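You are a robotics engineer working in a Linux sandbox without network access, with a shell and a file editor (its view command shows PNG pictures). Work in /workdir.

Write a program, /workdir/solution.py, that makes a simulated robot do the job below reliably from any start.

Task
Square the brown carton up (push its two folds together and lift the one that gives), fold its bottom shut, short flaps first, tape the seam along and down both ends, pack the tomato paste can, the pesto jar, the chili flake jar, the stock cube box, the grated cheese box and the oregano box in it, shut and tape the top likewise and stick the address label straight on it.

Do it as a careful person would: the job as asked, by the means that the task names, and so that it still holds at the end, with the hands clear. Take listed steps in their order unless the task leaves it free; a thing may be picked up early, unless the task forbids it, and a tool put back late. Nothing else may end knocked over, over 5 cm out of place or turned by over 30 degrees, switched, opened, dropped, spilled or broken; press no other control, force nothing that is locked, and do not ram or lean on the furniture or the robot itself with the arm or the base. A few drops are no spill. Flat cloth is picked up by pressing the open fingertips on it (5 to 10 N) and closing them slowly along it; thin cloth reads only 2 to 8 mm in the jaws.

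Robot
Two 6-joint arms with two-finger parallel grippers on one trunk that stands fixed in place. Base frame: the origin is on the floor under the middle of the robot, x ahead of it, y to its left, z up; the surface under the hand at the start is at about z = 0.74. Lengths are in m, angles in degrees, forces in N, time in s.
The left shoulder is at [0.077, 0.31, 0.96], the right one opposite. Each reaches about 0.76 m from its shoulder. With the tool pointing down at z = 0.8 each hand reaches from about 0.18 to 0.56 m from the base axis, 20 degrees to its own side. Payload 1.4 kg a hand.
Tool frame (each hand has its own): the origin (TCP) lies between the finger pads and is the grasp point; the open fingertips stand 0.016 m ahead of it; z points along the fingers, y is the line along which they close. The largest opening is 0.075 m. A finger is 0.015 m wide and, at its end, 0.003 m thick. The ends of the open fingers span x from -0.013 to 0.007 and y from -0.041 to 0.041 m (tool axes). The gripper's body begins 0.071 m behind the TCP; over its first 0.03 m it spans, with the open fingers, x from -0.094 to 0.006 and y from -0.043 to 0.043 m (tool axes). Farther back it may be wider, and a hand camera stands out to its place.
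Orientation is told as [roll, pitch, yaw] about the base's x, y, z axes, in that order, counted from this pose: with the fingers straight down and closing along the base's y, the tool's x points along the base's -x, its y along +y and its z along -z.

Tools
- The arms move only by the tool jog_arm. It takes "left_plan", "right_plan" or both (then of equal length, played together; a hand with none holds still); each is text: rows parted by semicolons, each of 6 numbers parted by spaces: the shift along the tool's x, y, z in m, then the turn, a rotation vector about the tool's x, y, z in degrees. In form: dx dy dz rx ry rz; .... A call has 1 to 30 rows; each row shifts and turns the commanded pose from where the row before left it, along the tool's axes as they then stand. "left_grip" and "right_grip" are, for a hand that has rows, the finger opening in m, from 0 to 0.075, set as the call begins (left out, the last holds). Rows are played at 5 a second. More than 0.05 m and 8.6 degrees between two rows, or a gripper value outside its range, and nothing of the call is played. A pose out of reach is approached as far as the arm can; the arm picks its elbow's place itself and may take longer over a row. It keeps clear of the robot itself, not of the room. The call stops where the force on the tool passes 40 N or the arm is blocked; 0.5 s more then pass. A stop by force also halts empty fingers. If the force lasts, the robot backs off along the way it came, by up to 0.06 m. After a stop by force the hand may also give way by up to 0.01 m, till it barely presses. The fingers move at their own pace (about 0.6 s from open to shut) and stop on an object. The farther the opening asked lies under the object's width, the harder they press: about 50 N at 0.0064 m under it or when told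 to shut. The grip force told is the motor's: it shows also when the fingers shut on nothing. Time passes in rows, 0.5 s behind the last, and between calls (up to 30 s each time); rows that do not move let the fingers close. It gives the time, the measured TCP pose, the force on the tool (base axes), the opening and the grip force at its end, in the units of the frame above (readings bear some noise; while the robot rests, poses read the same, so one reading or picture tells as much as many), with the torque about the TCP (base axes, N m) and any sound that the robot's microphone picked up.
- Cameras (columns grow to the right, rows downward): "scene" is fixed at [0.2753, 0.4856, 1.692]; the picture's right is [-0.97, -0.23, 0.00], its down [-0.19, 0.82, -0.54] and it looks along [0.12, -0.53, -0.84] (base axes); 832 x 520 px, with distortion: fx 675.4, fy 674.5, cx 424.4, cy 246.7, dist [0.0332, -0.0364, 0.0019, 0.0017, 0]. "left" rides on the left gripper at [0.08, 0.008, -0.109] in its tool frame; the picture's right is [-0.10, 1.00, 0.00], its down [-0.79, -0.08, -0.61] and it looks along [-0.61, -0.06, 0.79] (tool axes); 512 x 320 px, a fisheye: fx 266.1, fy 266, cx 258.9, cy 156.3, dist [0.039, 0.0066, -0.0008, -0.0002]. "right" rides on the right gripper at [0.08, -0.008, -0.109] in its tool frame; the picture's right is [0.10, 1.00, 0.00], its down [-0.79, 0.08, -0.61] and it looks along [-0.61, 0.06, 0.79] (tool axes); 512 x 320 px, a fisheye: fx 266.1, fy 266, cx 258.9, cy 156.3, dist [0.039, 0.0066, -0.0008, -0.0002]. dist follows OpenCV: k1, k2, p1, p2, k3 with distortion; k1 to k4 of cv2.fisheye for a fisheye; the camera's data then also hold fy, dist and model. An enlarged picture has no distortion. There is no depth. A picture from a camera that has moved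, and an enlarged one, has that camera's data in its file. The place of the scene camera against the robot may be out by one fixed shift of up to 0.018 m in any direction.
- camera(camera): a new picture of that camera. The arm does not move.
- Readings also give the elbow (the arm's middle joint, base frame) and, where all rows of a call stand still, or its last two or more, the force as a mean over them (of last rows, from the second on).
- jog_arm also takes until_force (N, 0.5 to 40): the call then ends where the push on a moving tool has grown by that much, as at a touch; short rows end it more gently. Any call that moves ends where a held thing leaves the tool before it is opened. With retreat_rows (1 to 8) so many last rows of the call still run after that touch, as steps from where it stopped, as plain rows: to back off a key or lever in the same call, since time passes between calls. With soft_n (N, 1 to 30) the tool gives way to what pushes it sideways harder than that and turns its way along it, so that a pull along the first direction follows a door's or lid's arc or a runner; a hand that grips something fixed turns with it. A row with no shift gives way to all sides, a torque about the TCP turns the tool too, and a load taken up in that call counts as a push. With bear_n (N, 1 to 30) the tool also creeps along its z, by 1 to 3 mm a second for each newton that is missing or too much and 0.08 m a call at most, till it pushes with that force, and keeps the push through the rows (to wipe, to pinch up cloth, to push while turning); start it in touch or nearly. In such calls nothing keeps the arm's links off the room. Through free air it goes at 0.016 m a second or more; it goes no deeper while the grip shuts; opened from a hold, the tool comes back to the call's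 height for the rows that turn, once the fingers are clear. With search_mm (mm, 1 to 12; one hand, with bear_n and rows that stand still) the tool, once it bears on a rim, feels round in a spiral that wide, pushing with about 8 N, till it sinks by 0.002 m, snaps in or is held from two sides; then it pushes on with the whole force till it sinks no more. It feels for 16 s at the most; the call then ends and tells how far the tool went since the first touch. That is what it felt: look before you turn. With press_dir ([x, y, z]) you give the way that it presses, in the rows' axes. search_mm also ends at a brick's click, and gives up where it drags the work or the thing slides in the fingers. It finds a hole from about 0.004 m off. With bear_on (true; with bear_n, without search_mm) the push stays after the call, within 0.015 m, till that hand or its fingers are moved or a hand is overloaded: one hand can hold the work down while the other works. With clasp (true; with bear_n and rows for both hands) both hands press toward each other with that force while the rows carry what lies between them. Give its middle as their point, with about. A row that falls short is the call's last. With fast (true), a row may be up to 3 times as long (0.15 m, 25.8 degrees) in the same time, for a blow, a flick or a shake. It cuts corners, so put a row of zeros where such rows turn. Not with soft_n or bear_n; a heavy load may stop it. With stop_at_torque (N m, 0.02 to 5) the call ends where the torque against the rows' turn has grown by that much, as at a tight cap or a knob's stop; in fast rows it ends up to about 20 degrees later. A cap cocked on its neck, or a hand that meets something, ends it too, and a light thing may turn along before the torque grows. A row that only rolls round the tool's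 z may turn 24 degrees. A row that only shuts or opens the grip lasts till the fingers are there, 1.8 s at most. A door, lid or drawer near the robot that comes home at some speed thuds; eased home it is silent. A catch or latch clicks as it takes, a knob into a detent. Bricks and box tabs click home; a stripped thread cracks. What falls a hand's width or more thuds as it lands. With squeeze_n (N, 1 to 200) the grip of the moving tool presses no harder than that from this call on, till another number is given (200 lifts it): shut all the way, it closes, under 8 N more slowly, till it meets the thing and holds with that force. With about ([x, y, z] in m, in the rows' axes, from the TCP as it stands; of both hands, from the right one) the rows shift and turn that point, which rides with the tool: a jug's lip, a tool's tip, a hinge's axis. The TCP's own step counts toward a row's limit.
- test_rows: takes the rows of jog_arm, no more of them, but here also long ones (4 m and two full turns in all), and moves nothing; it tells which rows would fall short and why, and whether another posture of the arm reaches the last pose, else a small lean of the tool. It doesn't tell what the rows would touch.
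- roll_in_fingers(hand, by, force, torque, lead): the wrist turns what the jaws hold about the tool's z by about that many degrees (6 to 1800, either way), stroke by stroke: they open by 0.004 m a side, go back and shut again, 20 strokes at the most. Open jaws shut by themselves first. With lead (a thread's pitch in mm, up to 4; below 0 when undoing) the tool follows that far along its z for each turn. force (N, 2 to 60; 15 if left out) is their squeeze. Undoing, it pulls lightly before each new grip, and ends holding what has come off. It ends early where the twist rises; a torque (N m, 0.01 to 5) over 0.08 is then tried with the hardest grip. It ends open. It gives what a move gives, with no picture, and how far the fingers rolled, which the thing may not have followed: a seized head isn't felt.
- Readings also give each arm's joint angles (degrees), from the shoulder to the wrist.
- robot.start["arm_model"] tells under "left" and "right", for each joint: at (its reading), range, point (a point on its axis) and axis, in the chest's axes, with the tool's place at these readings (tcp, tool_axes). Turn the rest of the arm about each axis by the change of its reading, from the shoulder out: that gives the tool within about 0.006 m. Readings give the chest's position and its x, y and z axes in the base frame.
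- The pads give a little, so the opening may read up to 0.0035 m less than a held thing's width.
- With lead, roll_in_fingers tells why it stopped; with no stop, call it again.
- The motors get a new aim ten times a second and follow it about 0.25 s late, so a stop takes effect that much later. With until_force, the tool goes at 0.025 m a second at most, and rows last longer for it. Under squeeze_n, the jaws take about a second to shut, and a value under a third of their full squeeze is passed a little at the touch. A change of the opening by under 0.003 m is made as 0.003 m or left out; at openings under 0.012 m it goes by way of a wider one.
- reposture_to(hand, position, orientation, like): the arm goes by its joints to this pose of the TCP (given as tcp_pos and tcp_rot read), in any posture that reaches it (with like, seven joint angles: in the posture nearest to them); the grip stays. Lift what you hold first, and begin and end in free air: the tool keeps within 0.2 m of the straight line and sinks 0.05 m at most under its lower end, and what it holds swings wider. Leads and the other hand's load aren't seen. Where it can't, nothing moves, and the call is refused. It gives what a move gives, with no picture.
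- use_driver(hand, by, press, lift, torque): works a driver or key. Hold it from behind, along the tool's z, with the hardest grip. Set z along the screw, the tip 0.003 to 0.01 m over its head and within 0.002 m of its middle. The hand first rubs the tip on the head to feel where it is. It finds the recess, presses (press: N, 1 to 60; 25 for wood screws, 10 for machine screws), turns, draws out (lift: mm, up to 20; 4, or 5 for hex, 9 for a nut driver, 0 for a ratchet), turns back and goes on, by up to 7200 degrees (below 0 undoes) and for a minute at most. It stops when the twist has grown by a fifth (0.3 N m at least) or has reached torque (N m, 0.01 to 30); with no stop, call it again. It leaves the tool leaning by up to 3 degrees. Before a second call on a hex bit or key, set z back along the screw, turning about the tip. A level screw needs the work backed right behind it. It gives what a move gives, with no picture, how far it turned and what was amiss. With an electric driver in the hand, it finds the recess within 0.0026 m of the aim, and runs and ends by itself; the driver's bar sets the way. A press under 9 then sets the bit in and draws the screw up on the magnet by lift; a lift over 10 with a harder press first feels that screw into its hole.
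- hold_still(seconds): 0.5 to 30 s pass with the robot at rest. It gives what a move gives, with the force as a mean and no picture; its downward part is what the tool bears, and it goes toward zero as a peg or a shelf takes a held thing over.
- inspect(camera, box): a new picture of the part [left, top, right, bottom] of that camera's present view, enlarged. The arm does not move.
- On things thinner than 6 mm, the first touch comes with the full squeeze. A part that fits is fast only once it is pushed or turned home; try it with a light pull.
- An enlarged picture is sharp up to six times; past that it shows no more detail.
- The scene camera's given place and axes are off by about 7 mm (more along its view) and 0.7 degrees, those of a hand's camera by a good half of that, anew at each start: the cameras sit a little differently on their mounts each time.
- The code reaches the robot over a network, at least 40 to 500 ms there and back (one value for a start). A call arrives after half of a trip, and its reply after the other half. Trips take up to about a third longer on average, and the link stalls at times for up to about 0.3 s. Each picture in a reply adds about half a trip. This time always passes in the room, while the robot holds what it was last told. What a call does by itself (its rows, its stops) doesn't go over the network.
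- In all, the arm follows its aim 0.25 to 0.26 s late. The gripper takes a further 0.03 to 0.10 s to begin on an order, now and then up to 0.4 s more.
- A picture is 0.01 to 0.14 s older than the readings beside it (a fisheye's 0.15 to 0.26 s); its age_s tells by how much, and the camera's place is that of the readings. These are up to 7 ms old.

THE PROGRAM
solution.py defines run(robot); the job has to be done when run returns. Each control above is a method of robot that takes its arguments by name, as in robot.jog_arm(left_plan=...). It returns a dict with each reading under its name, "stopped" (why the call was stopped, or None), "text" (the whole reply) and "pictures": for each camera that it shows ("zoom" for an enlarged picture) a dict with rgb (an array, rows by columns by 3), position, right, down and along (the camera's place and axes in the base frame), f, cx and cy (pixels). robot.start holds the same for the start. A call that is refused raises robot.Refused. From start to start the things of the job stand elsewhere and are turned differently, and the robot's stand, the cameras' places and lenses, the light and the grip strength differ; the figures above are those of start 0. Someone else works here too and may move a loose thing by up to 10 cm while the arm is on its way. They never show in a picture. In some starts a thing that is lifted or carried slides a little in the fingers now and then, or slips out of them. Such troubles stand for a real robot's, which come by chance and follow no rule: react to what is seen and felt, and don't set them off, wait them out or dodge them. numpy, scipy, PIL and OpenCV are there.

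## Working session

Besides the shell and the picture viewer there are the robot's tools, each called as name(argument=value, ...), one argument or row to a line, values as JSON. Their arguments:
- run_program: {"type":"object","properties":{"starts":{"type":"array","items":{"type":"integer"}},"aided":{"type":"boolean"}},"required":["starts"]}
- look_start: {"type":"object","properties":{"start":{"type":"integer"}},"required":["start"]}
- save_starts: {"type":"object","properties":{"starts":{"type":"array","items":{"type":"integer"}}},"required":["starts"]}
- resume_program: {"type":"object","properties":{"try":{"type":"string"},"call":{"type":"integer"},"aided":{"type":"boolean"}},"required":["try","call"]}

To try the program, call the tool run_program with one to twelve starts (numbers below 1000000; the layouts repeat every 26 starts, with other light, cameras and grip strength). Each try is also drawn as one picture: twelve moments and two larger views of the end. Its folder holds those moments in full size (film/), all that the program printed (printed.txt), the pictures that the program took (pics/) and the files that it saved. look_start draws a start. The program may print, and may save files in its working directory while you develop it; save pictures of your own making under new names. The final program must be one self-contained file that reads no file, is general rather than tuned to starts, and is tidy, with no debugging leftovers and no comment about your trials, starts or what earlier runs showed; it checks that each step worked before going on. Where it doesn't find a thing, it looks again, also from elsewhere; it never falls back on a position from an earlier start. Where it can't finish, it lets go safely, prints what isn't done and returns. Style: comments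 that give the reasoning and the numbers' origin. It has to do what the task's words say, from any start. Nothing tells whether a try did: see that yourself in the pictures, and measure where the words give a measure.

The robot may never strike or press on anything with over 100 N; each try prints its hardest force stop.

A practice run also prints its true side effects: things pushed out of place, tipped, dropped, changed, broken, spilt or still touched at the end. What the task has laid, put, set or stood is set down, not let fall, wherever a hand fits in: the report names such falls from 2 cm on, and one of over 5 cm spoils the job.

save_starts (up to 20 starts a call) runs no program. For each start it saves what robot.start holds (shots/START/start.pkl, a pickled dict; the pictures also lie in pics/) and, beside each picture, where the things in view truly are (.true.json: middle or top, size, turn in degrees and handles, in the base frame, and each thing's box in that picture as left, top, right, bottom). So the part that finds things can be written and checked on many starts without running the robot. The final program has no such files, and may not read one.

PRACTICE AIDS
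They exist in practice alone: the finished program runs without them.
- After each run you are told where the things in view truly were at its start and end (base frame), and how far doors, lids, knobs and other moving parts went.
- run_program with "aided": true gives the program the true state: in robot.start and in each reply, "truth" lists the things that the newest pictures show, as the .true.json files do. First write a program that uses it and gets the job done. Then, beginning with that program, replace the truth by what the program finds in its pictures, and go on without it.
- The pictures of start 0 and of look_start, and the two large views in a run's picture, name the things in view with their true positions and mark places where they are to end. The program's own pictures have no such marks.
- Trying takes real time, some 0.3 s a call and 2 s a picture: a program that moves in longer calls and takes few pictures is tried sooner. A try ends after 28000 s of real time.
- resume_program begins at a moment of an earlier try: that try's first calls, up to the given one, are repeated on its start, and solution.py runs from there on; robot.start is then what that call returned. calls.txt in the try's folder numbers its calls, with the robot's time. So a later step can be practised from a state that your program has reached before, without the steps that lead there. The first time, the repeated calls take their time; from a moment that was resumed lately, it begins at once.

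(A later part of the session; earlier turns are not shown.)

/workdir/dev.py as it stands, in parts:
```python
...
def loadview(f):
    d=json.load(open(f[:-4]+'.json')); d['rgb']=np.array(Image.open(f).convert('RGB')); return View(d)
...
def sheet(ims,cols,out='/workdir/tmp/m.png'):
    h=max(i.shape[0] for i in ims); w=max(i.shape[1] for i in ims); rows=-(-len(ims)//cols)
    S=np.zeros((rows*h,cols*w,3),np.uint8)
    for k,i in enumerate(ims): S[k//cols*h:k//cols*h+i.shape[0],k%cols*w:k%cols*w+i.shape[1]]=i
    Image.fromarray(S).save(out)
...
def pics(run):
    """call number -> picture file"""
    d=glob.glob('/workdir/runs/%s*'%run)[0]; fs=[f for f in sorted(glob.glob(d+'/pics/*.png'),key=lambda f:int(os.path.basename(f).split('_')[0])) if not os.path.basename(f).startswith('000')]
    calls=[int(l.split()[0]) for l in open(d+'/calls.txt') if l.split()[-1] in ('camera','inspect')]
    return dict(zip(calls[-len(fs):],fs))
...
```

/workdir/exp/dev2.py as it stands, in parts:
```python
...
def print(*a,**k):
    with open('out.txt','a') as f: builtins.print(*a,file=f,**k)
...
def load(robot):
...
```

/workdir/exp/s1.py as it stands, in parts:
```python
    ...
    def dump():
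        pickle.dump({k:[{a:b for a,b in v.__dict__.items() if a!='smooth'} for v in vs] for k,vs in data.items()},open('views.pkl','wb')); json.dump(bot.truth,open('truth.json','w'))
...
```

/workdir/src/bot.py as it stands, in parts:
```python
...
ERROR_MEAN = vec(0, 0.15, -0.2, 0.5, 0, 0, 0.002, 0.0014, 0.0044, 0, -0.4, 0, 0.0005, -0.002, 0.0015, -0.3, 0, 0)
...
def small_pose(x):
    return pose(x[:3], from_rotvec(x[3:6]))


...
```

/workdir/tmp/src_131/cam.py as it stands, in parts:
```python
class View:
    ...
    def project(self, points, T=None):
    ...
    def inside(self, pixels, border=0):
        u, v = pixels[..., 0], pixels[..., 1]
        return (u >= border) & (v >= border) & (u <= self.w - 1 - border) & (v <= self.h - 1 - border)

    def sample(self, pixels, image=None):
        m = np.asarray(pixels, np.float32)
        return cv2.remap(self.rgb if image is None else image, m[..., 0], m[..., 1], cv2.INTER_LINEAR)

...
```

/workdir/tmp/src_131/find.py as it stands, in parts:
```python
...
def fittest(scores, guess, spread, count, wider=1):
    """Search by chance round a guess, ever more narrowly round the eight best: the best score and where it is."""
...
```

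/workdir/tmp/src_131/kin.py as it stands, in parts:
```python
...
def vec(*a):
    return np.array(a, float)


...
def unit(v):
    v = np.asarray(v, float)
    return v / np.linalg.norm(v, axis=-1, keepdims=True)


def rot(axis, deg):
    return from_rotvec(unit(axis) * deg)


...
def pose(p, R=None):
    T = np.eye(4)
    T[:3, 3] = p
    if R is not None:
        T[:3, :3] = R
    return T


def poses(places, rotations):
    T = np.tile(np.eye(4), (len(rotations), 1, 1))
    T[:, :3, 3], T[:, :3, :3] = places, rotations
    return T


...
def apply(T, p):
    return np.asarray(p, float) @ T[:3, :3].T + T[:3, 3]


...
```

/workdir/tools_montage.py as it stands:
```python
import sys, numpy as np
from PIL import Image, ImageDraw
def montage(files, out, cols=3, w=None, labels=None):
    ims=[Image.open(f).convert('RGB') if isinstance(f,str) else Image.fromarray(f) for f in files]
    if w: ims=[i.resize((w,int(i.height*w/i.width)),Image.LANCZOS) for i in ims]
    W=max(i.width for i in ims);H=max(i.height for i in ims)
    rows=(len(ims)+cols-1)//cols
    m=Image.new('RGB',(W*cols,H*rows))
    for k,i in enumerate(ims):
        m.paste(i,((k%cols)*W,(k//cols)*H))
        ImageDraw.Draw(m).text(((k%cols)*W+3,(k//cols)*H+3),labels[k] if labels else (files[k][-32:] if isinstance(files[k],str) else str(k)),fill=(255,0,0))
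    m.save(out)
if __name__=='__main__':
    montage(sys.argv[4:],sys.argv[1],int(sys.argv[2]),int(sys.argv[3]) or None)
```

```bash
cd /workdir && cat src/cam.py src/survey.py
```

```text
class View:
    """One picture with its camera model; T is the camera's pose (right, down, along) in the base frame."""

    def __init__(self, pic, gains=1.0):
        self.rgb = np.clip(np.rint(pic['rgb'] * gains), 0, 255).astype(np.uint8)
        self.smooth = cv2.GaussianBlur(self.rgb.astype(np.float32), (0, 0), 0.7)
        self.h, self.w = self.rgb.shape[:2]
        U, _, Vt = np.linalg.svd(np.column_stack([pic['right'], pic['down'], pic['along']]))
        self.T = pose(pic['position'], U @ Vt)
        self.f = vec(pic['f'], pic.get('fy', pic['f']))
        self.c = vec(pic['cx'], pic['cy'])
        self.hidden, self.screens = np.zeros((self.h, self.w), np.uint8), []       # what blocks the sight: pixels, boxes
        self.model = pic.get('model')
        self.dist = np.asarray(pic.get('dist', np.zeros(5)), float)

    def _distort(self, xy):
        if self.model != 'radial':
            return xy
        k1, k2, p1, p2, k3 = self.dist
        x, y = xy[..., 0], xy[..., 1]
        r2 = np.minimum(x * x + y * y, 1.2)
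        k = 1 + r2 * (k1 + r2 * (k2 + r2 * k3))
        return np.stack([x * k + 2 * p1 * x * y + p2 * (r2 + 2 * x * x),
                         y * k + p1 * (r2 + 2 * y * y) + 2 * p2 * x * y], -1)

    def _bend(self, angle):
        a2 = angle * angle
        k = self.dist
        return 1 + a2 * (k[0] + a2 * (k[1] + a2 * (k[2] + a2 * k[3])))

    def project(self, points, T=None):
        p = apply(inv(self.T if T is None else T), points)
        if self.model == 'fisheye':
            r = np.maximum(np.hypot(p[..., 0], p[..., 1]), 1e-9)
            angle = np.minimum(np.arctan2(r, p[..., 2]), 1.8)
            xy = p[..., :2] * (angle * self._bend(angle) / r)[..., None]
        else:
            xy = self._distort(p[..., :2] / np.maximum(p[..., 2:], 1e-3))
        return xy * self.f + self.c

    def rays(self, pixels, T=None):
        seen = (np.asarray(pixels, float) - self.c) / self.f
        if self.model == 'fisheye':
            r = np.maximum(np.linalg.norm(seen, axis=-1), 1e-9)
            angle = r
            for _ in range(8):
                angle = r / self._bend(angle)
            d = np.concatenate([seen * (np.sin(angle) / r)[..., None], np.cos(angle)[..., None]], -1)
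        else:
            xy = seen
            for _ in range(8):
                xy = xy + seen - self._distort(xy)
            d = unit(np.concatenate([xy, np.ones_like(xy[..., :1])], -1))
        return d @ (self.T if T is None else T)[:3, :3].T

    def on_plane(self, pixels, height):
        d = self.rays(pixels)
        return self.T[:3, 3] + d * ((height - self.T[2, 3]) / d[..., 2])[..., None]

    def inside(self, pixels, border=0):
        u, v = pixels[..., 0], pixels[..., 1]
        return (u >= border) & (v >= border) & (u <= self.w - 1 - border) & (v <= self.h - 1 - border)

    def sample(self, pixels, image=None):
        m = np.asarray(pixels, np.float32)
        return cv2.remap(self.rgb if image is None else image, m[..., 0], m[..., 1], cv2.INTER_LINEAR)

    def hide(self, balls):
        """Mark the pixels that these balls (the robot) may cover."""
        local = apply(inv(self.T), balls[:, :3])
        distance = np.linalg.norm(local, axis=1)
        seen = (local[:, 2] > 0.3 * distance) & (distance > balls[:, 3] + 0.06)
        for p, r, d in zip(self.project(balls[seen, :3]), balls[seen, 3], distance[seen]):
            cv2.circle(self.hidden, (int(p[0]), int(p[1])), int(self.f[0] * (r + 0.007) / d), 1, -1)

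    def visible(self, pixels):
        u = np.clip(pixels[..., 0], 0, self.w - 1).astype(int)
        v = np.clip(pixels[..., 1], 0, self.h - 1).astype(int)
        return self.inside(pixels, 2) & (self.hidden[v, u] == 0)

    def shows(self, points):
        sight = points.reshape(-1, 3) - self.T[:3, 3]
        return self.visible(self.project(points)) & (ray_hits(self.T[:3, 3], sight, self.screens) > 1).reshape(points.shape[:-1])


GUN_TOPS = [part(0.085, 0.027, 0.805, 0.073, 0, RED), part(-0.037, 0, 0.793, 0.127, 0.0215, RED)]      # core and handle
LABEL_TOPS = [part(0, 0, 0.815, 0.114, 0.076, WHITE), part(0.03, 0, 0.815, 0.106, 0.114, DARK)]        # label and feeder


def calibrate_arms(job):
    """Look at the flat carton from six postures of each arm, and fit the arms' errors to its outline."""
    bot = job.bot
    job.travel({h: arm.goal.T for h, arm in job.arms.items()}, {h: OPEN for h in HANDS})
    job.park(*HANDS)
    views = [bot.picture(camera) for camera in ('scene', *HANDS)]
    for attempt in range(3):
        try:
            if attempt:
                views = []
                for hand in HANDS:
                    views += job.look(hand, area((0.3, -0.35), (0.6, 0.2), TABLE), 1 + attempt, distance=0.4)
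                    job.park(hand)
            middle, views = Carton(find_flat_carton(views)).middle, []
            for hand, arm in job.arms.items():
                frames = [T for T in lookouts(arm, middle, -Z, (0.27, 0.4), 40 + 5 * attempt)[attempt::3]
                          if is_free(arm, T, job.around(), job.arms[OTHER[hand]].balls())]
                for T in spread_out(hand, frames, 6):
                    job.travel({hand: T}, rest=2)
                    views.append(bot.picture(hand))
                job.park(hand)
            job.carton = Carton(calibrate(bot, views, find_flat_carton(views)))
            return views
        except Trouble as trouble:
            print('Looking again:', trouble)
    raise Trouble('the flat carton cannot be made out')


def find_gun(job, views, low=(0.2, -0.8), high=(0.62, -0.3)):
    """It lies on its side at the right, its handle to the outside."""
    T = job.seek(RIGHT, 'tape gun', views, GUN_TOPS, low, high, range(40, 141, 5), enough=0.4)
    job.gun = refine(views, GUN_TOPS, T)[0] @ pose(NO_SHIFT, np.diag([1.0, -1.0, -1.0]))
    job.gun[2, 3] = GUN_HEIGHT
    job.things.update(gun_solids(job.gun))


def find_label(job, views, low=(0.4, -0.7), high=(0.78, -0.1)):
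    """Its free edge points roughly at the robot."""
    T = job.seek(RIGHT, 'label', views, LABEL_TOPS, low, high, range(-60, 61, 5))
    T = refine(views, LABEL_TOPS, T)[0]
    job.label = T @ pose((-LABEL_LENGTH / 2, 0, LABEL_HEIGHT - T[2, 3]))
    job.things['feeder'] = job.label @ pose((0.082, 0, -0.0375)), vec(0.06, 0.059, 0.0375)
    job.things['label'] = job.label @ pose((0.015, 0, 0)), vec(0.015, LABEL_WIDTH / 2, 0.002)


def find_board(job, hand, name, views, size, middle, reach, angles):
    T = job.seek(hand, name, views, [part(0, 0, BOARD_TOP, *size, WOOD)], middle - reach, middle + reach, angles, enough=0.2)
    job.things[name] = shifted(T, (TABLE + BOARD_TOP) / 2 * Z), vec(*size, BOARD_TOP - TABLE) / 2


def survey(job):
    """Calibrate the arms and find all that matters on the table."""
    earlier = calibrate_arms(job)
    views = {}
    for hand, low, high in ((RIGHT, (0.25, -0.72), (0.7, -0.25)), (LEFT, (0.28, 0.08), (0.72, 0.48))):
        views[hand] = [v for v in earlier if v.hand == hand]
        views[hand] += job.look(hand, area(low, high, TABLE + 0.05), 4, distance=0.33)
        job.park(hand)
    both = views[LEFT] + views[RIGHT]
    # The table's edge runs across in front of the robot, and the card leans back from its foot 0.5 m behind that.
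    job.table_edge = job.seek(LEFT, 'edge of the table', both, [part(0, 0, TABLE, 0, 0.9)], (0.15, -0.12), (0.42, -0.08))[0, 3]
    foot = job.seek(LEFT, 'instruction card', both, [part(0, 0, TABLE + 0.002, 0, 0.42)],
                    (job.table_edge + 0.42, -0.3), (job.table_edge + 0.57, 0.2), range(-20, 21, 2), enough=0.45)
    job.things['card'] = foot @ pose(TABLE * Z, rot(Y, 25)) @ pose((0.02, 0, 0.15)), vec(0.02, 0.22, 0.15)
    job.park(LEFT)
    find_gun(job, views[RIGHT])
    find_label(job, views[RIGHT])
    find_board(job, RIGHT, 'gun board', views[RIGHT], (0.33, 0.15), apply(job.gun, (0.05, -0.016, 0))[:2], 0.11,
               yaw_of(job.gun) + np.arange(-32, 33, 4))
    T, half = job.things['gun board']
    job.things['wall'] = wall_at(min(-0.66, apply(T, half * CORNERS)[:, 1].min() - 0.05))
    job.park(RIGHT)
    find_goods(job, views[LEFT], (0.25, 0.0), (0.75, 0.55))
    find_board(job, LEFT, 'goods board', views[LEFT], (0.29, 0.2), np.mean([job.things[n][0][:2, 3] for n in GOODS], 0), 0.05,
               range(-32, 33, 4))
    del job.things['clutter']
```

```bash
cd /workdir && export PYTHONPATH=$PYTHONPATH:/workdir && cat > tmp/g1.py <<'E'
from dev import *
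import re
out=[]
for d in sorted(glob.glob('runs/12[4-9]_start*')+glob.glob('runs/13[0-2]_start*')):
    run=os.path.basename(d)
    try: P=pics(run)
    except Exception as e: continue
    for c,f in P.items():
        if not f.endswith('right.png'): continue
        im=np.array(Image.open(f).convert('RGB')).astype(float)
        a=im[2:14,215:275].reshape(-1,3).mean(0); b=im[250:300,240:300].reshape(-1,3).mean(0)
        g=im[150:200,225:240].reshape(-1,3).mean(0)
        if a[0]>1.9*a[1] and a[0]>60 and g.max()<75: out.append((run,c,f))
print(len(out)); pickle.dump(out,open('tmp/gunpics.pkl','wb'))
E
python3 tmp/g1.py; grep -h "glance gun" runs/131_start229/out.txt | cut -c1-300 | head; python3 - <<'E'
from dev import *
L=pickle.load(open('tmp/gunpics.pkl','rb'))
print([(r,c) for r,c,f in L if '229' in r or '220' in r])
E
```

```text
386
[glance 75 75 d0,0][glance gun 34 d0,0][glance gun 30 d0,0][glance gun 35 d0,0][glance gun 38 d0,0]<280 snap>291 LOOK87 78,78,-32 k1 440,-124,33 sh92 90,90,90,90/-1,2,2,0 
[glance 82 82 d0,-2][glance gun 7 d0,0][glance gun 9 d0,0][glance gun 3 d0,0][glance gun 15 d0,0]<707 snap>718 LOOK88 76,76,45 k3 547,-90,19 sh91 90,90,90,90/90,90,90,90 
[('131_start229', 218), ('131_start229', 221), ('131_start229', 238), ('131_start229', 257), ('131_start229', 272), ('131_start229', 596), ('131_start229', 645), ('131_start229', 648), ('131_start229', 665), ('131_start229', 684), ('131_start229', 699), ('132_start220', 178), ('132_start220', 181)]
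```

```bash
cd /workdir && cat src/bot.py
```

```text
class Trouble(Exception):
    """A step did not work out; the message says what was seen or felt."""


STIFFNESS = vec(400, 400, 400, 12, 12, 12)      # N m per rad, command against reading
FLEX = vec(0, 0.05, 0.03, 0.5, 0.5, 0.3)        # degrees per N m, reading against the true joint
GIVE = np.degrees(1 / STIFFNESS) + FLEX
# What calibration may find: six joint offsets (degrees); shift (m) and turn (degrees) of the whole arm,
# counted at the fingertips in a middle posture, where the readings are best; the same of the camera
# on the hand.  Means and spreads come from pictures of things whose places were known.
ERROR_MEAN = vec(0, 0.15, -0.2, 0.5, 0, 0, 0.002, 0.0014, 0.0044, 0, -0.4, 0, 0.0005, -0.002, 0.0015, -0.3, 0, 0)
ERROR_SPREAD = vec(0.5, 0.6, 0.6, 2.7, 1.5, 2.2, 0.002, 0.002, 0.0012, 0.3, 0.4, 0.1, 0.003, 0.003, 0.004, 0.35, 0.25, 0.25)
JOINT_STEP = vec(2.5, 2.5, 2.5, 4, 4, 8)        # degrees that move the hand by about 15 mm
NO_FORCE = NO_SHIFT = np.zeros(3)


def small_pose(x):
    return pose(x[:3], from_rotvec(x[3:6]))


def read_pose(reply, hand):
    return pose(reply[hand + '_tcp_pos'], rpy_to_axes(reply[hand + '_tcp_rot']))


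@functools.lru_cache(16)
def shoulder(hand, error):
    middle = pose((0.42, 0.28 * SIDE[hand], 0.88), DOWN)
    return pose(middle[:3, 3]) @ small_pose(error[6:12]) @ pose(-forward(hand, inverse(hand, middle) + error[:6])[:3, 3])


class Key:
    """A true tool pose, with the force the tool is to exert there at the point `at` (tool frame).

    Along `firm`, the normal of a surface that does not yield, that surface sets the place.
    """

    def __init__(self, T, force=NO_FORCE, at=TIP, firm=NO_FORCE):
        self.T, self.force, self.at, self.firm = T, np.asarray(force, float), np.asarray(at, float), firm

    def towards(self, other, s):
        """The way to another key, on which the point `at` goes straight."""
        R = blend(self.T, other.T, s)[:3, :3]
        point = (1 - s) * apply(self.T, other.at) + s * apply(other.T, other.at)
        return Key(pose(point - R @ other.at, R), self.force + s * (other.force - self.force), other.at)


class Arm:
    """Turns motor readings into true poses and wished poses into motor commands."""

    def __init__(self, hand, start):
        self.hand, self.error = hand, ERROR_MEAN.copy()
        self.lens = View(start['pictures'][hand])
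        self.lens.hide(carried(hand_balls(OPEN), read_pose(start, hand)))
        self.mount = inv(read_pose(start, hand)) @ self.lens.T
        self.q = self.aim = inverse(hand, read_pose(start, hand))
        self.gap = self.grip = OPEN
        self.load, self.weight = None, None     # what it holds: balls, and (newtons, place), tool frame
        self.goal = Key(self.tool())

    def bent(self):
        """The readings plus what the links yield to their weight and to the load the motors hold."""
        return self.q + FLEX * (weight_torques(self.hand, self.q) + STIFFNESS * np.radians(self.q - self.aim))

    def tool(self, q=None, error=None):
        error = self.error if error is None else error
        return shoulder(self.hand, tuple(error)) @ forward(self.hand, (self.bent() if q is None else q) + error[:6])

    def camera(self, q=None, error=None):
        error = self.error if error is None else error
        return self.tool(q, error) @ self.mount @ small_pose(error[12:])

    def command(self, key):
        """Motor angles for a key: the soft joints are aimed beyond it by what the forces bend them."""
        q = inverse(self.hand, inv(shoulder(self.hand, tuple(self.error))) @ key.T)
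        torque = jacobian(self.hand, q, apply(key.T, key.at))[:3].T @ key.force if key.force.any() else np.zeros(6)
        if self.weight:
            torque += self.weight[0] * jacobian(self.hand, q, apply(key.T, self.weight[1]))[2]
        return q - self.error[:6] - FLEX * weight_torques(self.hand, q) + GIVE * torque

    def margin(self, key):
        """Degrees left to the arm's limits; each 2 mm left to the robot's body count as one."""
        q = self.command(key if isinstance(key, Key) else Key(key))
        margin = joint_margin(q)
        if margin < 0:
            return margin
        frames, T = link_frames(self.hand, q)
        return min(margin, 500 * body_room(np.vstack([link_balls(self.hand, frames), carried(hand_balls(0.04), T)])) + 1)

    def trimmed(self, key, trim):
        """The key shifted by as much of the trim as the arm has room for."""
        options = [Key(shifted(key.T, share * trim), key.force, key.at) for share in (1, 0.75, 0.5, 0.25, 0)]
        return next((option for option in options if self.margin(option) > 0.8), options[-1])

    def miss(self, key=None):
        """Where the tool's point is, counted from where the key wants it."""
        key = key or self.goal
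        return apply(self.tool(), key.at) - apply(key.T, key.at)

    def holds(self, width):
        """Whether the fingers stand on something that wide; the pads give by up to 3.5 mm."""
        return -0.005 < self.gap - width < 0.003

    def balls(self, T=None, gap=None):
        return arm_balls(self.hand, self.goal.T if T is None else T, self.gap if gap is None else gap, self.load)


class Bot:
    """Both arms: moves given as true poses, and pictures with their true cameras."""

    def __init__(self, robot):
        self.robot, self.reply = robot, robot.start
        self.arms = {h: Arm(h, robot.start) for h in HANDS}
        self.rips = 0                           # how often tape has been heard to come off the roll
        self.gains = {camera: white_balance(View(picture)) for camera, picture in robot.start['pictures'].items()}

    def call(self, name, **arguments):
        reply = getattr(self.robot, name)(**arguments)
        self.rips += 'rip' in str(reply.get('heard'))
        if 'left_tcp_pos' in reply:
            self.reply = reply
            for hand, arm in self.arms.items():
                arm.q, arm.gap = inverse(hand, read_pose(reply, hand)), reply[hand + '_finger_gap']
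        return reply

    def picture(self, camera):
        view = View(self.call('camera', camera=camera)['pictures'][camera], self.gains[camera])
        view.hand = camera if camera in HANDS else None
        if view.hand:
            view.q = self.arms[camera].bent()
            view.T = self.arms[camera].camera()
        view.hide(np.vstack([arm.balls(arm.tool()) for arm in self.arms.values()]))
        return view

    def play(self, aims, grips=None, persist=True, **options):
        """Send motor angles, one set a row; raises Trouble if the arms are stopped."""
        for hand, grip in (grips or {}).items():
            self.arms[hand].grip = options[hand + '_grip'] = grip
        for start in range(0, max(map(len, aims.values())), 30):
            for hand, rows in aims.items():
                frames = [forward(hand, q) for q in [self.arms[hand].aim] + rows[start:start + 30]]
                steps = [inv(a) @ b for a, b in zip(frames, frames[1:])]
                options[hand + '_plan'] = ';'.join('%.6f %.6f %.6f %.4f %.4f %.4f' % (*D[:3, 3], *rotvec(D[:3, :3])) for D in steps)
            reply = self.call('jog_arm', **options)
            stopped = reply['stopped'] or next((name for name in reply if 'out of reach' in name), None)
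            for hand, rows in aims.items():
                self.arms[hand].aim = rows[start:start + 30][-1]
            if stopped:
                goals, rest = {h: self.arms[h].goal for h in aims}, {h: [self.arms[h].aim] + aims[h][start + 30:] for h in aims}
                lag = max(np.abs(self.arms[h].aim - self.arms[h].q).max() for h in aims)
                self.regain(*aims)
                # A laden wrist sags by up to 12 degrees.  If it is then taken for blocked with nothing in its way, go on once.
                if not (persist and 'blocked;' in stopped and lag < 12):
                    raise Trouble(stopped)
                for hand, goal in goals.items():
                    self.arms[hand].goal = goal
                return self.follow(rest, persist=False)

    def regain(self, *hands):
        """After a stop the robot's command is no longer known; set it anew to where the arm stands."""
        for hand in hands:
            arm, reading = self.arms[hand], self.reply
            arm.aim = arm.q
            try:
                self.call('reposture_to', hand=hand, position=reading[hand + '_tcp_pos'],
                          orientation=reading[hand + '_tcp_rot'], like=reading[hand + '_joint angles'])
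            except self.robot.Refused:
                pass
            arm.goal = Key(arm.tool())

    def follow(self, aims, grips=None, step=0.045, turn=8.0, rest=0, **options):
        """Go through motor angles by the joints, in as many rows as step (m) and turn (degrees) ask."""
        count = max(map(len, aims.values()))
        ways = {h: [self.arms[h].aim] + q + [q[-1]] * (count - len(q)) for h, q in aims.items()}
        rows = {h: [] for h in ways}
        for i in range(count):
            n = 1
            while True:
                parts = {h: np.linspace(w[i], w[i + 1], n + 1) for h, w in ways.items()}
                worst = max(stride(forward(h, a), forward(h, b), step, turn)
                            for h, p in parts.items() for a, b in zip(p, p[1:]))
                if worst <= 1:
                    break
                n = max(n + 1, int(n * worst))
            for h in rows:
                rows[h] += list(parts[h][1:])
        self.play({h: r + r[-1:] * rest for h, r in rows.items()}, grips, **options)

    def move(self, paths, grips=None, step=0.02, turn=6.0, rest=0, **options):
        """Go straight from key to key, both hands in step."""
        count = max(map(len, paths.values()))
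        keys = {h: [self.arms[h].goal] + [k if isinstance(k, Key) else Key(k) for k in p + p[-1:] * (count - len(p))]
                for h, p in paths.items()}
        aims = {h: [] for h in keys}
        for i in range(count):
            n = math.ceil(max(max(stride(k[i].T, k[i + 1].T, step, turn),
                                  np.linalg.norm(k[i + 1].force - k[i].force) / 4, 1) for k in keys.values()) - 1e-6)
            for h, k in keys.items():
                for j in range(n):
                    key = k[i].towards(k[i + 1], (j + 1) / n)
                    if self.arms[h].margin(key) < 0.2:
                        raise Trouble('the %s hand cannot reach %s' % (h, np.round(key.T[:3, 3], 2)))
                    aims[h].append(self.arms[h].command(key))
        for h, k in keys.items():
            self.arms[h].goal = k[-1]
        self.follow(aims, grips, rest=rest, **options)

    def steer(self, paths, gain=0.8, limit=0.025, step=0.02):
        """Go key by key, and aim each beyond its place by what the ones before were missed.

        A newton more than reckoned bends a wrist by up to 5 mm at the fingertip; this takes it out again.
        """
        trims = {h: np.zeros(3) for h in paths}
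        for keys in zip(*paths.values()):
            self.move({h: [self.arms[h].trimmed(k, trims[h])] for h, k in zip(paths, keys)}, step=step)
            for hand, key in zip(paths, keys):
                miss = self.arms[hand].miss(key)
                if np.linalg.norm(miss) > 0.032:
                    raise Trouble('the %s hand is held up at %s' % (hand, np.round(apply(key.T, key.at), 2)))
                trim = trims[hand] - gain * miss
                trim -= key.firm * (key.firm @ trim)
                trims[hand] = trim * min(1.0, limit / (np.linalg.norm(trim) + 1e-9))
            trace('steer', self, paths, keys)  #D

    def travel(self, goals, obstacles, grips=None, room=0.025, rest=0):
        """Go by the joints to far poses, round the obstacles and the other arm."""
        def lacks_room(arm, grip):
            return clearance(arm.balls(gap=grip), obstacles) < min(0.015, clearance(arm.balls(), obstacles) - 0.002)

        # Fingers shut before they set out.  They open on the way, or at its end if there is no room where it begins.
        grips = grips or {}
        shutting = {h: grip for h, grip in grips.items() if grip < self.arms[h].gap - 0.02}
        late = {h: grip for h, grip in grips.items() if lacks_room(self.arms[h], grip)}
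        if shutting:
            self.play({h: [self.arms[h].aim] * 2 for h in shutting}, shutting)
        if late:
            self.travel(goals, obstacles, {h: grips[h] for h in grips if h not in late}, room)
            return self.play({h: [self.arms[h].aim] * 3 for h in late}, late)
        ways = {h: self.route(h, T, obstacles, room, grips.get(h)) for h, T in goals.items()}
        if len(goals) == 2 and not (all(ways.values()) and self.pass_each_other(ways)):
            for hand in sorted(goals, key=lambda h: ways[h] is None):
                self.travel({hand: goals[hand]}, obstacles, {h: grips[h] for h in grips if h == hand}, room, rest)
            return
        for hand, way in ways.items():
            if way is None and room > 0.015:
                return self.travel(goals, obstacles, grips, 0.012, rest)
            if way is None:
                raise Trouble('no free way for the %s hand to %s' % (hand, np.round(goals[hand][:3, 3], 2)))
        for hand, T in goals.items():
            self.arms[hand].goal = Key(T)
        self.follow({h: [self.arms[h].command(Key(T)) for T in w[1:]] for h, w in ways.items()}, grips, rest=rest)

    def pass_each_other(self, ways):
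        count = max(map(len, ways.values()))
        padded = {h: w + w[-1:] * (count - len(w)) for h, w in ways.items()}
        for i in range(count - 1):
            legs = [[self.arms[h].balls(forward(h, q)) for q in np.linspace(inverse(h, w[i]), inverse(h, w[i + 1]), 12)]
                    for h, w in padded.items()]
            if min(apart(a, b) for a, b in zip(*legs)) < 0.02:
                return False
        return True

    def route(self, hand, goal, obstacles, room, grip=None):
        """Poses to pass through, or None.  Near its ends a way may be as tight as those ends are."""
        arm, other = self.arms[hand], self.arms[OTHER[hand]].balls()
        start, gap = arm.goal.T, max(arm.gap, grip or 0)
        if arm.margin(goal) < 0.5:
            return None

        def free(T):
            balls = arm.balls(T, gap)
            return min(clearance(balls, obstacles), apart(balls, other) - 0.01, body_room(balls) + 0.005)

        ends = [(T[:3, 3], free(T)) for T in (start, goal)]

        def needed(away, there):
            # Where an end lies within an obstacle, the way has to come out quickly, or it could go through thin ones.
            return min(max(there, 0) + 0.1 * away, there + (0.5 if room > 0.015 else 0.15) * away) - 0.002

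        def is_open(q):
            T = forward(hand, q)
            return free(T) >= min([room] + [needed(np.linalg.norm(T[:3, 3] - p), there) for p, there in ends])

        def grow(tree, target):
            """Lead the way that ends nearest to the target on towards it; tells whether it got there."""
            way = min(tree, key=lambda w: np.linalg.norm((w[-1] - target) / JOINT_STEP))
            leg = joint_leg(way[-1], target)[1:]
            reached = list(itertools.takewhile(is_open, leg))
            if reached and arm.margin(forward(hand, reached[-1])) > 1:
                tree.append(way + reached[-1:])
                return len(reached) == len(leg)

        def shortest(way):
            skips = (i for i in range(len(way) - 1, 1, -1) if all(map(is_open, joint_leg(way[0], way[i]))))
            return way[:1] + shortest(way[next(skips, 1):]) if len(way) > 2 else way

        # Two trees of ways grow from the ends till they can be joined: at first each climbs to where there is
        # most room, then they branch by chance, mostly near their ends or an easy posture.
        trees = [[inverse(hand, start)]], [[inverse(hand, goal)]]
        if all(map(is_open, joint_leg(trees[0][0][0], trees[1][0][0]))):
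            return [start, goal]
        climbed = [start, goal]
        for attempt in range(900):
            side = attempt % 2
            near, far = trees[side], trees[1 - side]
            if attempt < 16:
                climbed[side] = way_up(arm, climbed[side], gap, arm.load, obstacles, 0.015)[-1]
                target = inverse(hand, climbed[side])
            else:
                around = near[CHANCE.integers(len(near))][-1] if CHANCE.random() < 0.7 else inverse(hand, parked(hand))
                target = np.clip(around + CHANCE.normal(size=6) * JOINT_STEP * CHANCE.choice((2, 6)), Q_LOW + 6, Q_HIGH - 6)
            grow(near, target)
            if grow(far, near[-1][-1]):
                way = shortest((near[-1] + far[-1][-2::-1])[::1 - 2 * side])
                return [start] + [forward(hand, q) for q in way[1:-1]] + [goal]
        return None

    def close(self, hand, gap):
        """Shut the fingers to that gap.  The jolt of a first touch may halt them; then they go on from there."""
        try:
            self.move({hand: [self.arms[hand].goal]}, {hand: gap}, rest=2)
        except Trouble:
            self.move({hand: [self.arms[hand].goal]}, {hand: gap}, rest=2)

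    def wait(self, seconds):
        self.call('hold_still', seconds=seconds)


def parked(hand):
    return pose([0.3, 0.42 * SIDE[hand], 1.06], rot(Z, 10 * SIDE[hand]) @ rot(Y, -30) @ DOWN)


def stride(A, B, step, turn):
    """How many rows of that size lie between two poses."""
    D = inv(A) @ B
    return max(np.linalg.norm(D[:3, 3]) / step, np.linalg.norm(rotvec(D[:3, :3])) / turn)


def joint_leg(a, b):
    return np.linspace(a, b, int(max(np.abs(b - a) / JOINT_STEP)) + 2)
```

```bash
cd /workdir && export PYTHONPATH=$PYTHONPATH:/workdir && cat > tmp/g2.py <<'E'
from dev import *
L=pickle.load(open('tmp/gunpics.pkl','rb'))
ROLL=vec(0.085,-0.027,-0.006)
def mount():
    R=np.column_stack([unit(vec(.10,1,0)),unit(vec(-.79,.08,-.61)),unit(vec(-.61,.06,.79))]); U,_,Vt=np.linalg.svd(R)
    return pose((0.08,-0.008,-0.109),U@Vt)@small_pose(ERROR_MEAN[12:])
CAM=mount()
def frames(x):
    return poses(x[:,:3],Rotation.from_euler('y',-x[:,3:],degrees=True).as_matrix())
def fit(view,camera=CAM):
    out=np.array([rot(Z,a)[:,0] for a in range(110,251,4)]); logs=np.log(view.smooth+8)
    red,redness=logs[...,0],np.clip(logs[...,0]-logs[...,1],0.5,1.0)
    def at(T,points,image):
        pixels=view.project(points@T[:,:3,:3].transpose(0,2,1)+T[:,None,:3,3],camera)
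        return view.sample(pixels,image),view.inside(pixels,2)
    xs=np.linspace(-0.012,0.018,8)
    def scores(x):
        T=frames(x); mid=vec(*ROLL[:2],-0.027)
        (inner,shown),(ring,_),(outer,_)=(at(T,mid+r*out,red) for r in (0.0355,0.0375,0.0395))
        dark=((np.minimum(inner,outer)-ring)*shown).sum(1)/(shown.sum(1)+5)
        (a,shown),(b,_)=(at(T,mid+r*out,redness) for r in (0.033,0.043))
        core=((a-b)*shown).sum(1)/(shown.sum(1)+5)
        edge=[at(T,np.array([(s,side*y,-0.022) for s in xs for side in (-1,1)]),redness)[0].mean(1) for y in (0.009,0.0125)]
        return dark+core+2*(edge[0]-edge[1])
    return fittest(scores,(0,0,0.005,3),(0.005,0.002,0.012,8),4000)
def draw(view,x):
    im=view.rgb.copy(); T=frames(x[None])[0]
    pts=[vec(*ROLL[:2],-0.027)+r*rot(Z,a)[:,0] for a in range(0,360,6) for r in (0.0375,0.055)]+[(s,y,-0.022) for s in np.arange(-0.1,0.027,0.005) for y in (-.011,.011)]+[(0.026,y,z) for y in (-.011,0,.011) for z in (-.022,.01)]
    for p in view.project(apply(T,np.array(pts)),CAM): cv2.circle(im,tuple(np.rint(p).astype(int)),1,(0,255,0),-1)
    return im
if __name__=='__main__':
    ims=[]
    for r,c,f in L:
        if (r,c) in (('131_start229',218),('131_start229',221),('131_start229',272),('132_start220',178),('132_start220',181),('131_start229',699)):
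            V=loadview(f); s,x=fit(V); print(r,c,'%.2f'%s,x*(1000,1000,1000,1)); ims.append(draw(V,x))
    sheet(ims,3)
E
python3 tmp/g2.py
```

```text
131_start229 218 2.36 [ 7.8219  1.5597 -7.5291  0.6871]
131_start229 221 2.01 [10.565   1.8996 -3.4759  0.1939]
131_start229 272 1.99 [ 8.6621  1.4697 -2.7778  2.5117]
131_start229 699 2.22 [11.398   1.5466 -3.3097 -1.8064]
132_start220 178 2.24 [ 3.2098 -1.1778 -2.0923 -1.6377]
132_start220 181 1.93 [-3.9729  0.6866 10.8756 15.2493]
```

View /workdir/tmp/m.png

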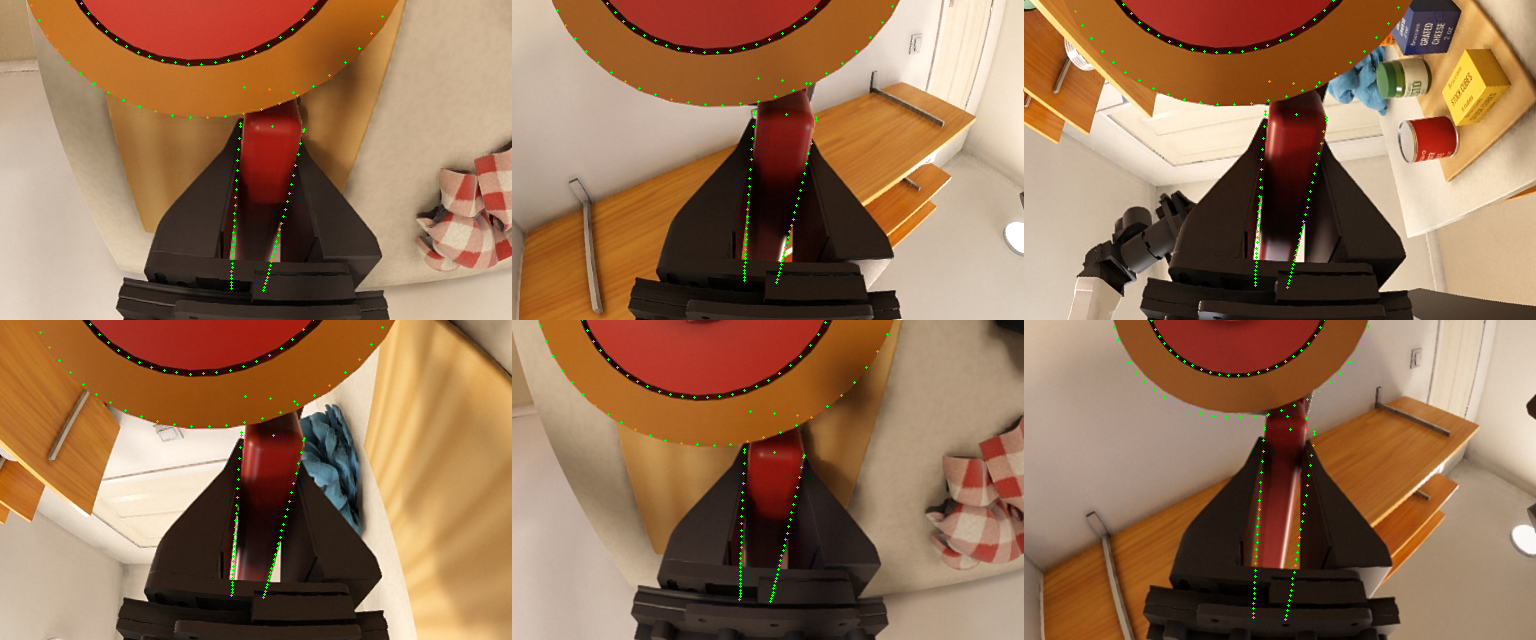

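```bash
cd /workdir && export PYTHONPATH=$PYTHONPATH:/workdir && cat > tmp/g3.py <<'E'
from tmp.g2 import *
def fit(view,camera=CAM):
    out=np.array([rot(Z,a)[:,0] for a in range(110,251,4)]); logs=np.log(view.smooth+8)
    red,redness=logs[...,0],np.clip(logs[...,0]-logs[...,1],0.3,1.0)
    def seen(points,image):
        pixels=view.project(points,camera); return view.sample(pixels,image),view.inside(pixels,2)
    def ringness(m):
        (inner,shown),(ring,_),(outer,_)=(seen(m[:,None]+r*out,red) for r in (0.0355,0.0375,0.0395))
        core=seen(m[:,None]+0.033*out,redness)[0]-seen(m[:,None]+0.043*out,redness)[0]
        return ((np.minimum(inner,outer)-ring+core)*shown).sum(1)/(shown.sum(1)+5)
    s,m=fittest(ringness,(*ROLL[:2],-0.02),(0.006,0.002,0.013),4000)
    side=np.array([(x,sd,0) for x in np.linspace(-0.005,0.018,8) for sd in (-1,1)])
    def handle(p):
        at=lambda w:seen(side*(1,w,0)+np.column_stack([0*p[:,0],p])[:,None]+vec(m[0]-ROLL[0],0,0),redness)[0].mean(1)
        return at(0.0098)-at(0.0122)
    t,p=fittest(handle,(0,-0.012),(0.002,0.012),1500)
    return s,m,t,p
rows=[]
for r,c,f in L:
    s,m,t,p=fit(loadview(f)); rows.append((r,c,s,*m,t,*p))
pickle.dump(rows,open('tmp/g3.pkl','wb'))
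E
cat > tmp/g4.py <<'E'
import pickle,numpy as np
rows=pickle.load(open('tmp/g3.pkl','rb')); D=[]
ref=None
for r,c,s,x,y,z,t,hy,hz in rows:
    if s<0.7: continue
    if ref is None or ref[0]!=r or c-last>40: ref=(r,c,z,hz,x); last=c; continue
    last=c; d=(z-ref[2])*1000; e=(hz-ref[3])*1000; D.append((d,e))
    if abs(d)>2.5: print(r[:3],r[9:],c-ref[1],'s%.1f t%.2f ring %.0f handle %.0f dx %.0f'%(s,t,d,e,1000*(x-ref[4])))
D=np.array(D); ok=abs(D[:,0])<2.5; print(len(D),D[ok].mean(0),D[ok].std(0)); print(np.round(np.percentile([r[2] for r in rows],[1,5,10,20,50]),2))
E
time python3 tmp/g3.py; python3 tmp/g4.py
```

```text
124 159 3 s1.6 t0.42 ring 4 handle 20 dx 1
124 159 20 s1.6 t0.49 ring 3 handle 14 dx 2
124 159 39 s1.4 t0.46 ring 4 handle 0 dx 1
124 159 54 s1.5 t0.51 ring 5 handle 1 dx 1
124 159 3 s1.4 t0.31 ring 47 handle 8 dx -7
124 161 3 s1.2 t0.46 ring 12 handle 22 dx 2
124 161 20 s1.3 t0.47 ring 11 handle 20 dx 2
124 161 39 s1.2 t0.44 ring 11 handle 12 dx 2
124 161 54 s1.4 t0.47 ring 9 handle 2 dx 3
127 202 42 s1.2 t0.46 ring 5 handle 16 dx 7
131 229 39 s1.2 t0.52 ring 3 handle 14 dx 3
131 229 20 s1.5 t0.41 ring 4 handle 6 dx 4
132 220 3 s1.5 t0.49 ring 37 handle 56 dx -4
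132 223 3 s1.5 t0.40 ring 8 handle 25 dx 2
132 223 20 s1.5 t0.41 ring 7 handle 18 dx 3
132 223 39 s1.3 t0.47 ring 8 handle 4 dx 2
132 223 54 s1.5 t0.49 ring 7 handle 3 dx 2
301 [0.10054313 7.50415779] [0.63394574 8.85518831]
[1.26 1.4  1.45 1.5  1.6 ]
real	0m39.267s
user	0m31.134s
sys	0m8.682s
```

```bash
cd /workdir && cat src/job.py
```

```text
TRUNK = [box((0.02, 0, 0.83), (0.25, 0.8, 0.05)), box((0.0, 0, 1.3), (0.06, 0.06, 0.9))]     # shelf and mast
TABLE_TOP = box((0.6, 0, TABLE - 0.02), (0.9, 2.0, 0.04))
BOARD_TOP = TABLE + 0.009           # of the two wooden boards that the goods and the tape gun lie on
PLACE_SCALE = vec(1, 0.7, 0.003)    # how much x, y and a degree of turn count when places are compared
AMPLE = 0.55                        # a merit with which a step is carried out as the carton stands


def rate(step, floor=-np.inf):
    """Let a step plan, and return its least merit (1 is ample, under 0 fails).

    A step is a generator: it yields merits while it plans, then None, and then moves the arms.
    """
    worst = 2.0
    for merit in step:
        if merit is None or min(worst, merit) <= floor:
            return worst if merit is None else min(worst, merit)
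        worst = min(worst, merit)
    return worst


def perform(step):
    for _ in step:
        pass


def best_of(steps, count=14):
    """Of (label, step) in the order of liking, the first with ample merit or else the best: merit, label, step."""
    best = (0.0, None, None)
    for label, step in itertools.islice(steps, count):
        merit = rate(step, best[0] + 0.05 * bool(best[0]))
        if merit > best[0] + 0.05 * bool(best[0]):
            best = (merit, label, step)
        if merit > AMPLE:
            break
    return best


def area(low, high, height):
    return np.array([(x, y, height) for x in np.linspace(low[0], high[0], 8) for y in np.linspace(low[1], high[1], 8)])


def wall_at(y):
    """The room's wall at the table's right end."""
    return box((0.5, y - 0.1, 1.1), (1.6, 0.2, 1.0))


class Job:
    """What is known of the table, and the ways to look at it."""

    def __init__(self, robot):
        self.bot = Bot(robot)
        self.arms = self.bot.arms
        self.carton = self.gun = self.gun_home = self.label = self.label_skew = self.table_edge = None
        self.gun_grip = None        # the tool's pose in the gun's frame
        self.packed = {}            # name: solid, in the carton's frame
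        self.taken = None           # name of the one in the left hand, and the tool's pose where it was gripped
        self.fall = None            # over which place of the table a thing has left the fingers
        self.doubted = {}           # name: where a last look before gripping did not show it
        self.setbacks = []          # where the carton stood, or was slid to, each time that the present step got no further
        self.goods_seen = False     # whether nothing has gone amiss since the last look at the goods
        # Solids of all else around.  Till they are found, keep over 0.1 m and short of the instruction card.
        self.things = {'clutter': box((0.6, 0, TABLE + 0.05), (0.9, 2.0, 0.1)), 'card': box((0.82, 0, 0.95), (0.4, 1.2, 0.4)),
                       'wall': wall_at(-0.66)}

    def around(self, *but):
        """All that the arms must keep clear of, except the carton and the things named."""
        return TRUNK + [TABLE_TOP] + self.others(*but)

    def others(self, *but):
        return [solid for name, solid in self.things.items() if name not in but]

    def everything(self):
        return self.around() + (self.carton.panels if self.carton else [])

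    def travel(self, goals, grips=None, rest=0):
        self.bot.travel(goals, self.everything(), grips, rest=rest)

    def park(self, *hands):
        if hands:
            self.travel({h: parked(h) for h in hands})

    def withdraw(self):
        """Out of whatever the hands have run into: ease off, draw back along the fingers and upward, and park."""
        for hand, arm in self.arms.items():
            if arm.weight:
                self.bot.play({hand: [arm.aim] * 8}, {hand: 0.0})
                if arm.gap < 0.008:
                    arm.load = arm.weight = None
                    self.fall = arm.goal.T[:2, 3]
            for back in (0.0, 0.015, 0.025, 0.04):
                # Fingers that are shut on a flap would drag the carton along.
                grip = {hand: 0.02} if arm.load is None and arm.grip == 0 and arm.gap > 0.0015 else None
                try:
                    self.bot.move({hand: [eased(arm.goal, back * unit(Z - 1.2 * arm.goal.T[:3, 2]))]}, grip, step=0.01, rest=2)
                except Trouble:
                    continue
        self.park(*HANDS)

    def room(self, carton, frames=None):
        """Merit of the carton's place, or of its poses on a way: 15 mm from other things is ample."""
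        edges = np.vstack([apply(F, half * (a, 0, b)) for F, half in carton.panels for a in np.linspace(-1, 1, 9) for b in (-1, 0, 1)])
        balls = np.column_stack([apply(inv(carton.T), edges), np.full(len(edges), BOARD / 2)])
        return min(clearance(carried(balls, T), self.others() + [SHELF]) for T in frames or [carton.T]) / 0.015

    def footing(self, carton):
        """Merit of its stand on the table.  A corner may overhang, the more the broader the carton stands."""
        walls = np.vstack([apply(F, half * CORNERS) for F, half in carton.panels[::3]])
        return (walls[:, 0].min() - self.table_edge + (0.005, 0.025, 0.005, 0.05)[carton.turns]) / 0.015

    def look(self, hand, points, count=1, direction=-Z, distance=0.3, earlier=()):
        """Pictures from `count` places that between them show the points, above all those not yet well seen."""
        arm, views = self.arms[hand], []
        if count and arm.weight:
            raise Trouble('the %s hand is not free to look' % hand)
        for _ in range(count):
            wanted = np.ones(len(points))
            for view in [*earlier, *views]:
                near = np.linalg.norm(points - view.T[:3, 3], axis=1) < 1.4 * distance
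                wanted *= np.where(near & view.shows(points), 0.3, 1)
            aside = 0.3 * rot(Z, 137 * (len(earlier) + len(views))) @ X * bool(earlier or views)
            self.travel({hand: vantage(arm, points, wanted, unit(direction) + aside, distance, self.everything(),
                                       self.arms[OTHER[hand]].balls())}, {hand: OPEN}, rest=2)
            views.append(self.bot.picture(hand))
            views[-1].screens = self.carton.panels if self.carton else []
        return views

    def search(self, hand, name, views, points, finder, enough):
        """What the finder finds in the views; if it is not clearly there, look from elsewhere and add to them."""
        for more in (0, 1, 1, 2):
            views += self.look(hand, points, more, earlier=views)
            score, found = finder()
            if isinstance(found, np.ndarray): trace('found', self, name, score, found)  #D
            if score > enough:
                return found
        raise Trouble('the %s is not to be seen' % name)

    def seek(self, hand, name, views, parts, low, high, angles=(0,), enough=0.3):
        return self.search(hand, name, views, area(low, high, parts[0][0][0][2, 3]),
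                           lambda: find(views, parts, low, high, angles, cell=0.003), enough)

    def doubt(self, name, T):
        """A last look has not shown the thing at T: give up, unless it has been found there again since it last did not."""
        before, self.doubted[name] = self.doubted.get(name), T[:3, 3]
        if before is None or np.linalg.norm(before - T[:3, 3]) > 0.008:
            raise Trouble('the %s is no longer where it was' % name)

    def look_at_carton(self, *guesses):
        """See with the empty hands how the carton stands, in one of the ways guessed; the first is the likeliest."""
        guesses, views, hands = guesses or [self.carton], [], [h for h in HANDS if self.arms[h].load is None]
        # Where a hand stands, the carton is not.
        both = np.vstack([arm.balls() for arm in self.arms.values()])
        obstacles = self.around() + [panel for guess in guesses for panel in guess.panels if clearance(both, [panel]) > 0]
        points = np.vstack([guess.corners for guess in guesses])
        self.park(*(h for h in HANDS if h not in hands))
        for ahead, distance, enough in ((0.35, 0.38, 0.72), (0.9, 0.44, 0.66), (0.0, 0.32, 0.55)):
            goals, avoid = {}, np.array([(*guesses[0].middle[:2], z, 0.01) for z in (0.95, 1.0, 1.05, 1.1, 1.15)])
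            avoid = np.vstack([avoid] + [self.arms[h].balls() for h in HANDS if h not in hands])
            for hand in hands:
                goals[hand] = vantage(self.arms[hand], points, np.ones(len(points)), (ahead, -0.8 * SIDE[hand], -1), distance, obstacles, avoid)
                avoid = np.vstack([avoid, self.arms[hand].balls(goals[hand], OPEN)])
            self.bot.travel(goals, obstacles, {h: OPEN for h in hands}, rest=2)
            views += [self.bot.picture(hand) for hand in hands]
            fits = [fit_carton(views, guess) for guess in guesses]
            best = max(fits, key=lambda fit: fit[0] + 10 * (fit is fits[0]))
            _, share, carton = best = second_thoughts(views, best) if best[1] < 0.78 else best
            trace('carton', self, [best] + fits, views)  #D
            if share > enough and len(views) > 1:
                self.carton = carton
                return
        raise Trouble('the carton does not stand in any way that was foreseen')

    def places(self, liked, turns=0):
        """The carton at places that have room for it, the nearest to one of the liked ones first."""
        grid = np.array(list(itertools.product(np.arange(self.table_edge + 0.05, 0.61, 0.02), np.arange(-0.24, 0.13, 0.03), range(-24, 43, 6))))
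        cost = cdist(grid * PLACE_SCALE, np.array(liked) * PLACE_SCALE).min(1) + 0.15 * np.linalg.norm((grid - self.carton.place) * PLACE_SCALE, axis=1)
        offered = np.zeros((0, 3))
        for place in grid[np.argsort(cost)]:
            # Near neighbours of a place that did not do are skipped, or the search would get nowhere.
            if cdist([place * PLACE_SCALE], offered).min(initial=1) > 0.012 + 0.002 * len(offered):
                carton = max((self.carton.at(place + y * Y, turns) for y in (0, 0.012, -0.012)), key=lambda c: min(self.room(c), 1))
                if self.footing(carton) > AMPLE and self.room(carton) > AMPLE:
                    offered = np.vstack([offered, place * PLACE_SCALE])
                    yield carton

    def expect(self, step, *outcomes):
        """Carry out a planned step, and then see which of the outcomes it had."""
        try:
            perform(step)
            self.carton = outcomes[0]
        except Trouble as trouble:
            print('Backing off:', trouble)
            self.withdraw()
            outcomes = outcomes[::-1]
        self.look_at_carton(*outcomes)

    def balked(self, carton):
        """Whether the present step has failed twice with the carton standing so."""
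        return sum(np.linalg.norm((place - carton.place) * PLACE_SCALE) < 0.025 for place in self.setbacks) > 1

    def do(self, step, liked, *arguments):
        """Carry out a step.  If the arms cannot where the carton stands, slide it first to where they can."""
        def by_way_of(there):
            yield from itertools.takewhile(lambda merit: merit is not None, step(self, there, *arguments))
            yield from slide(self, self.carton, there)

        enough, there = AMPLE, None
        for moves in range(5):
            plan = step(self, self.carton, *arguments)
            here = min(rate(plan, 0.0), 0.1 if self.balked(self.carton) else 2)
            trace('note', self, step.__name__, self.carton.place, here)  #D
            if here > enough or moves == 4:
                break
            if there:
                self.setbacks.append(there.place)
            merit, there, move = best_of(((carton, by_way_of(carton)) for carton in self.places(liked) if not self.balked(carton)),
                                         14 * min(1 + len(self.setbacks), 5))
            if there is None or merit < here + 0.15 and here > 0:
                break
            trace('note', self, 'slide', there.place, merit)  #D
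            self.expect(move, there, self.carton)
            if np.linalg.norm((there.place - self.carton.place) * PLACE_SCALE) < 0.025:
                enough = 0.25
        if here <= 0:
            raise Trouble('the arms find no way to do it')
        perform(plan)
```

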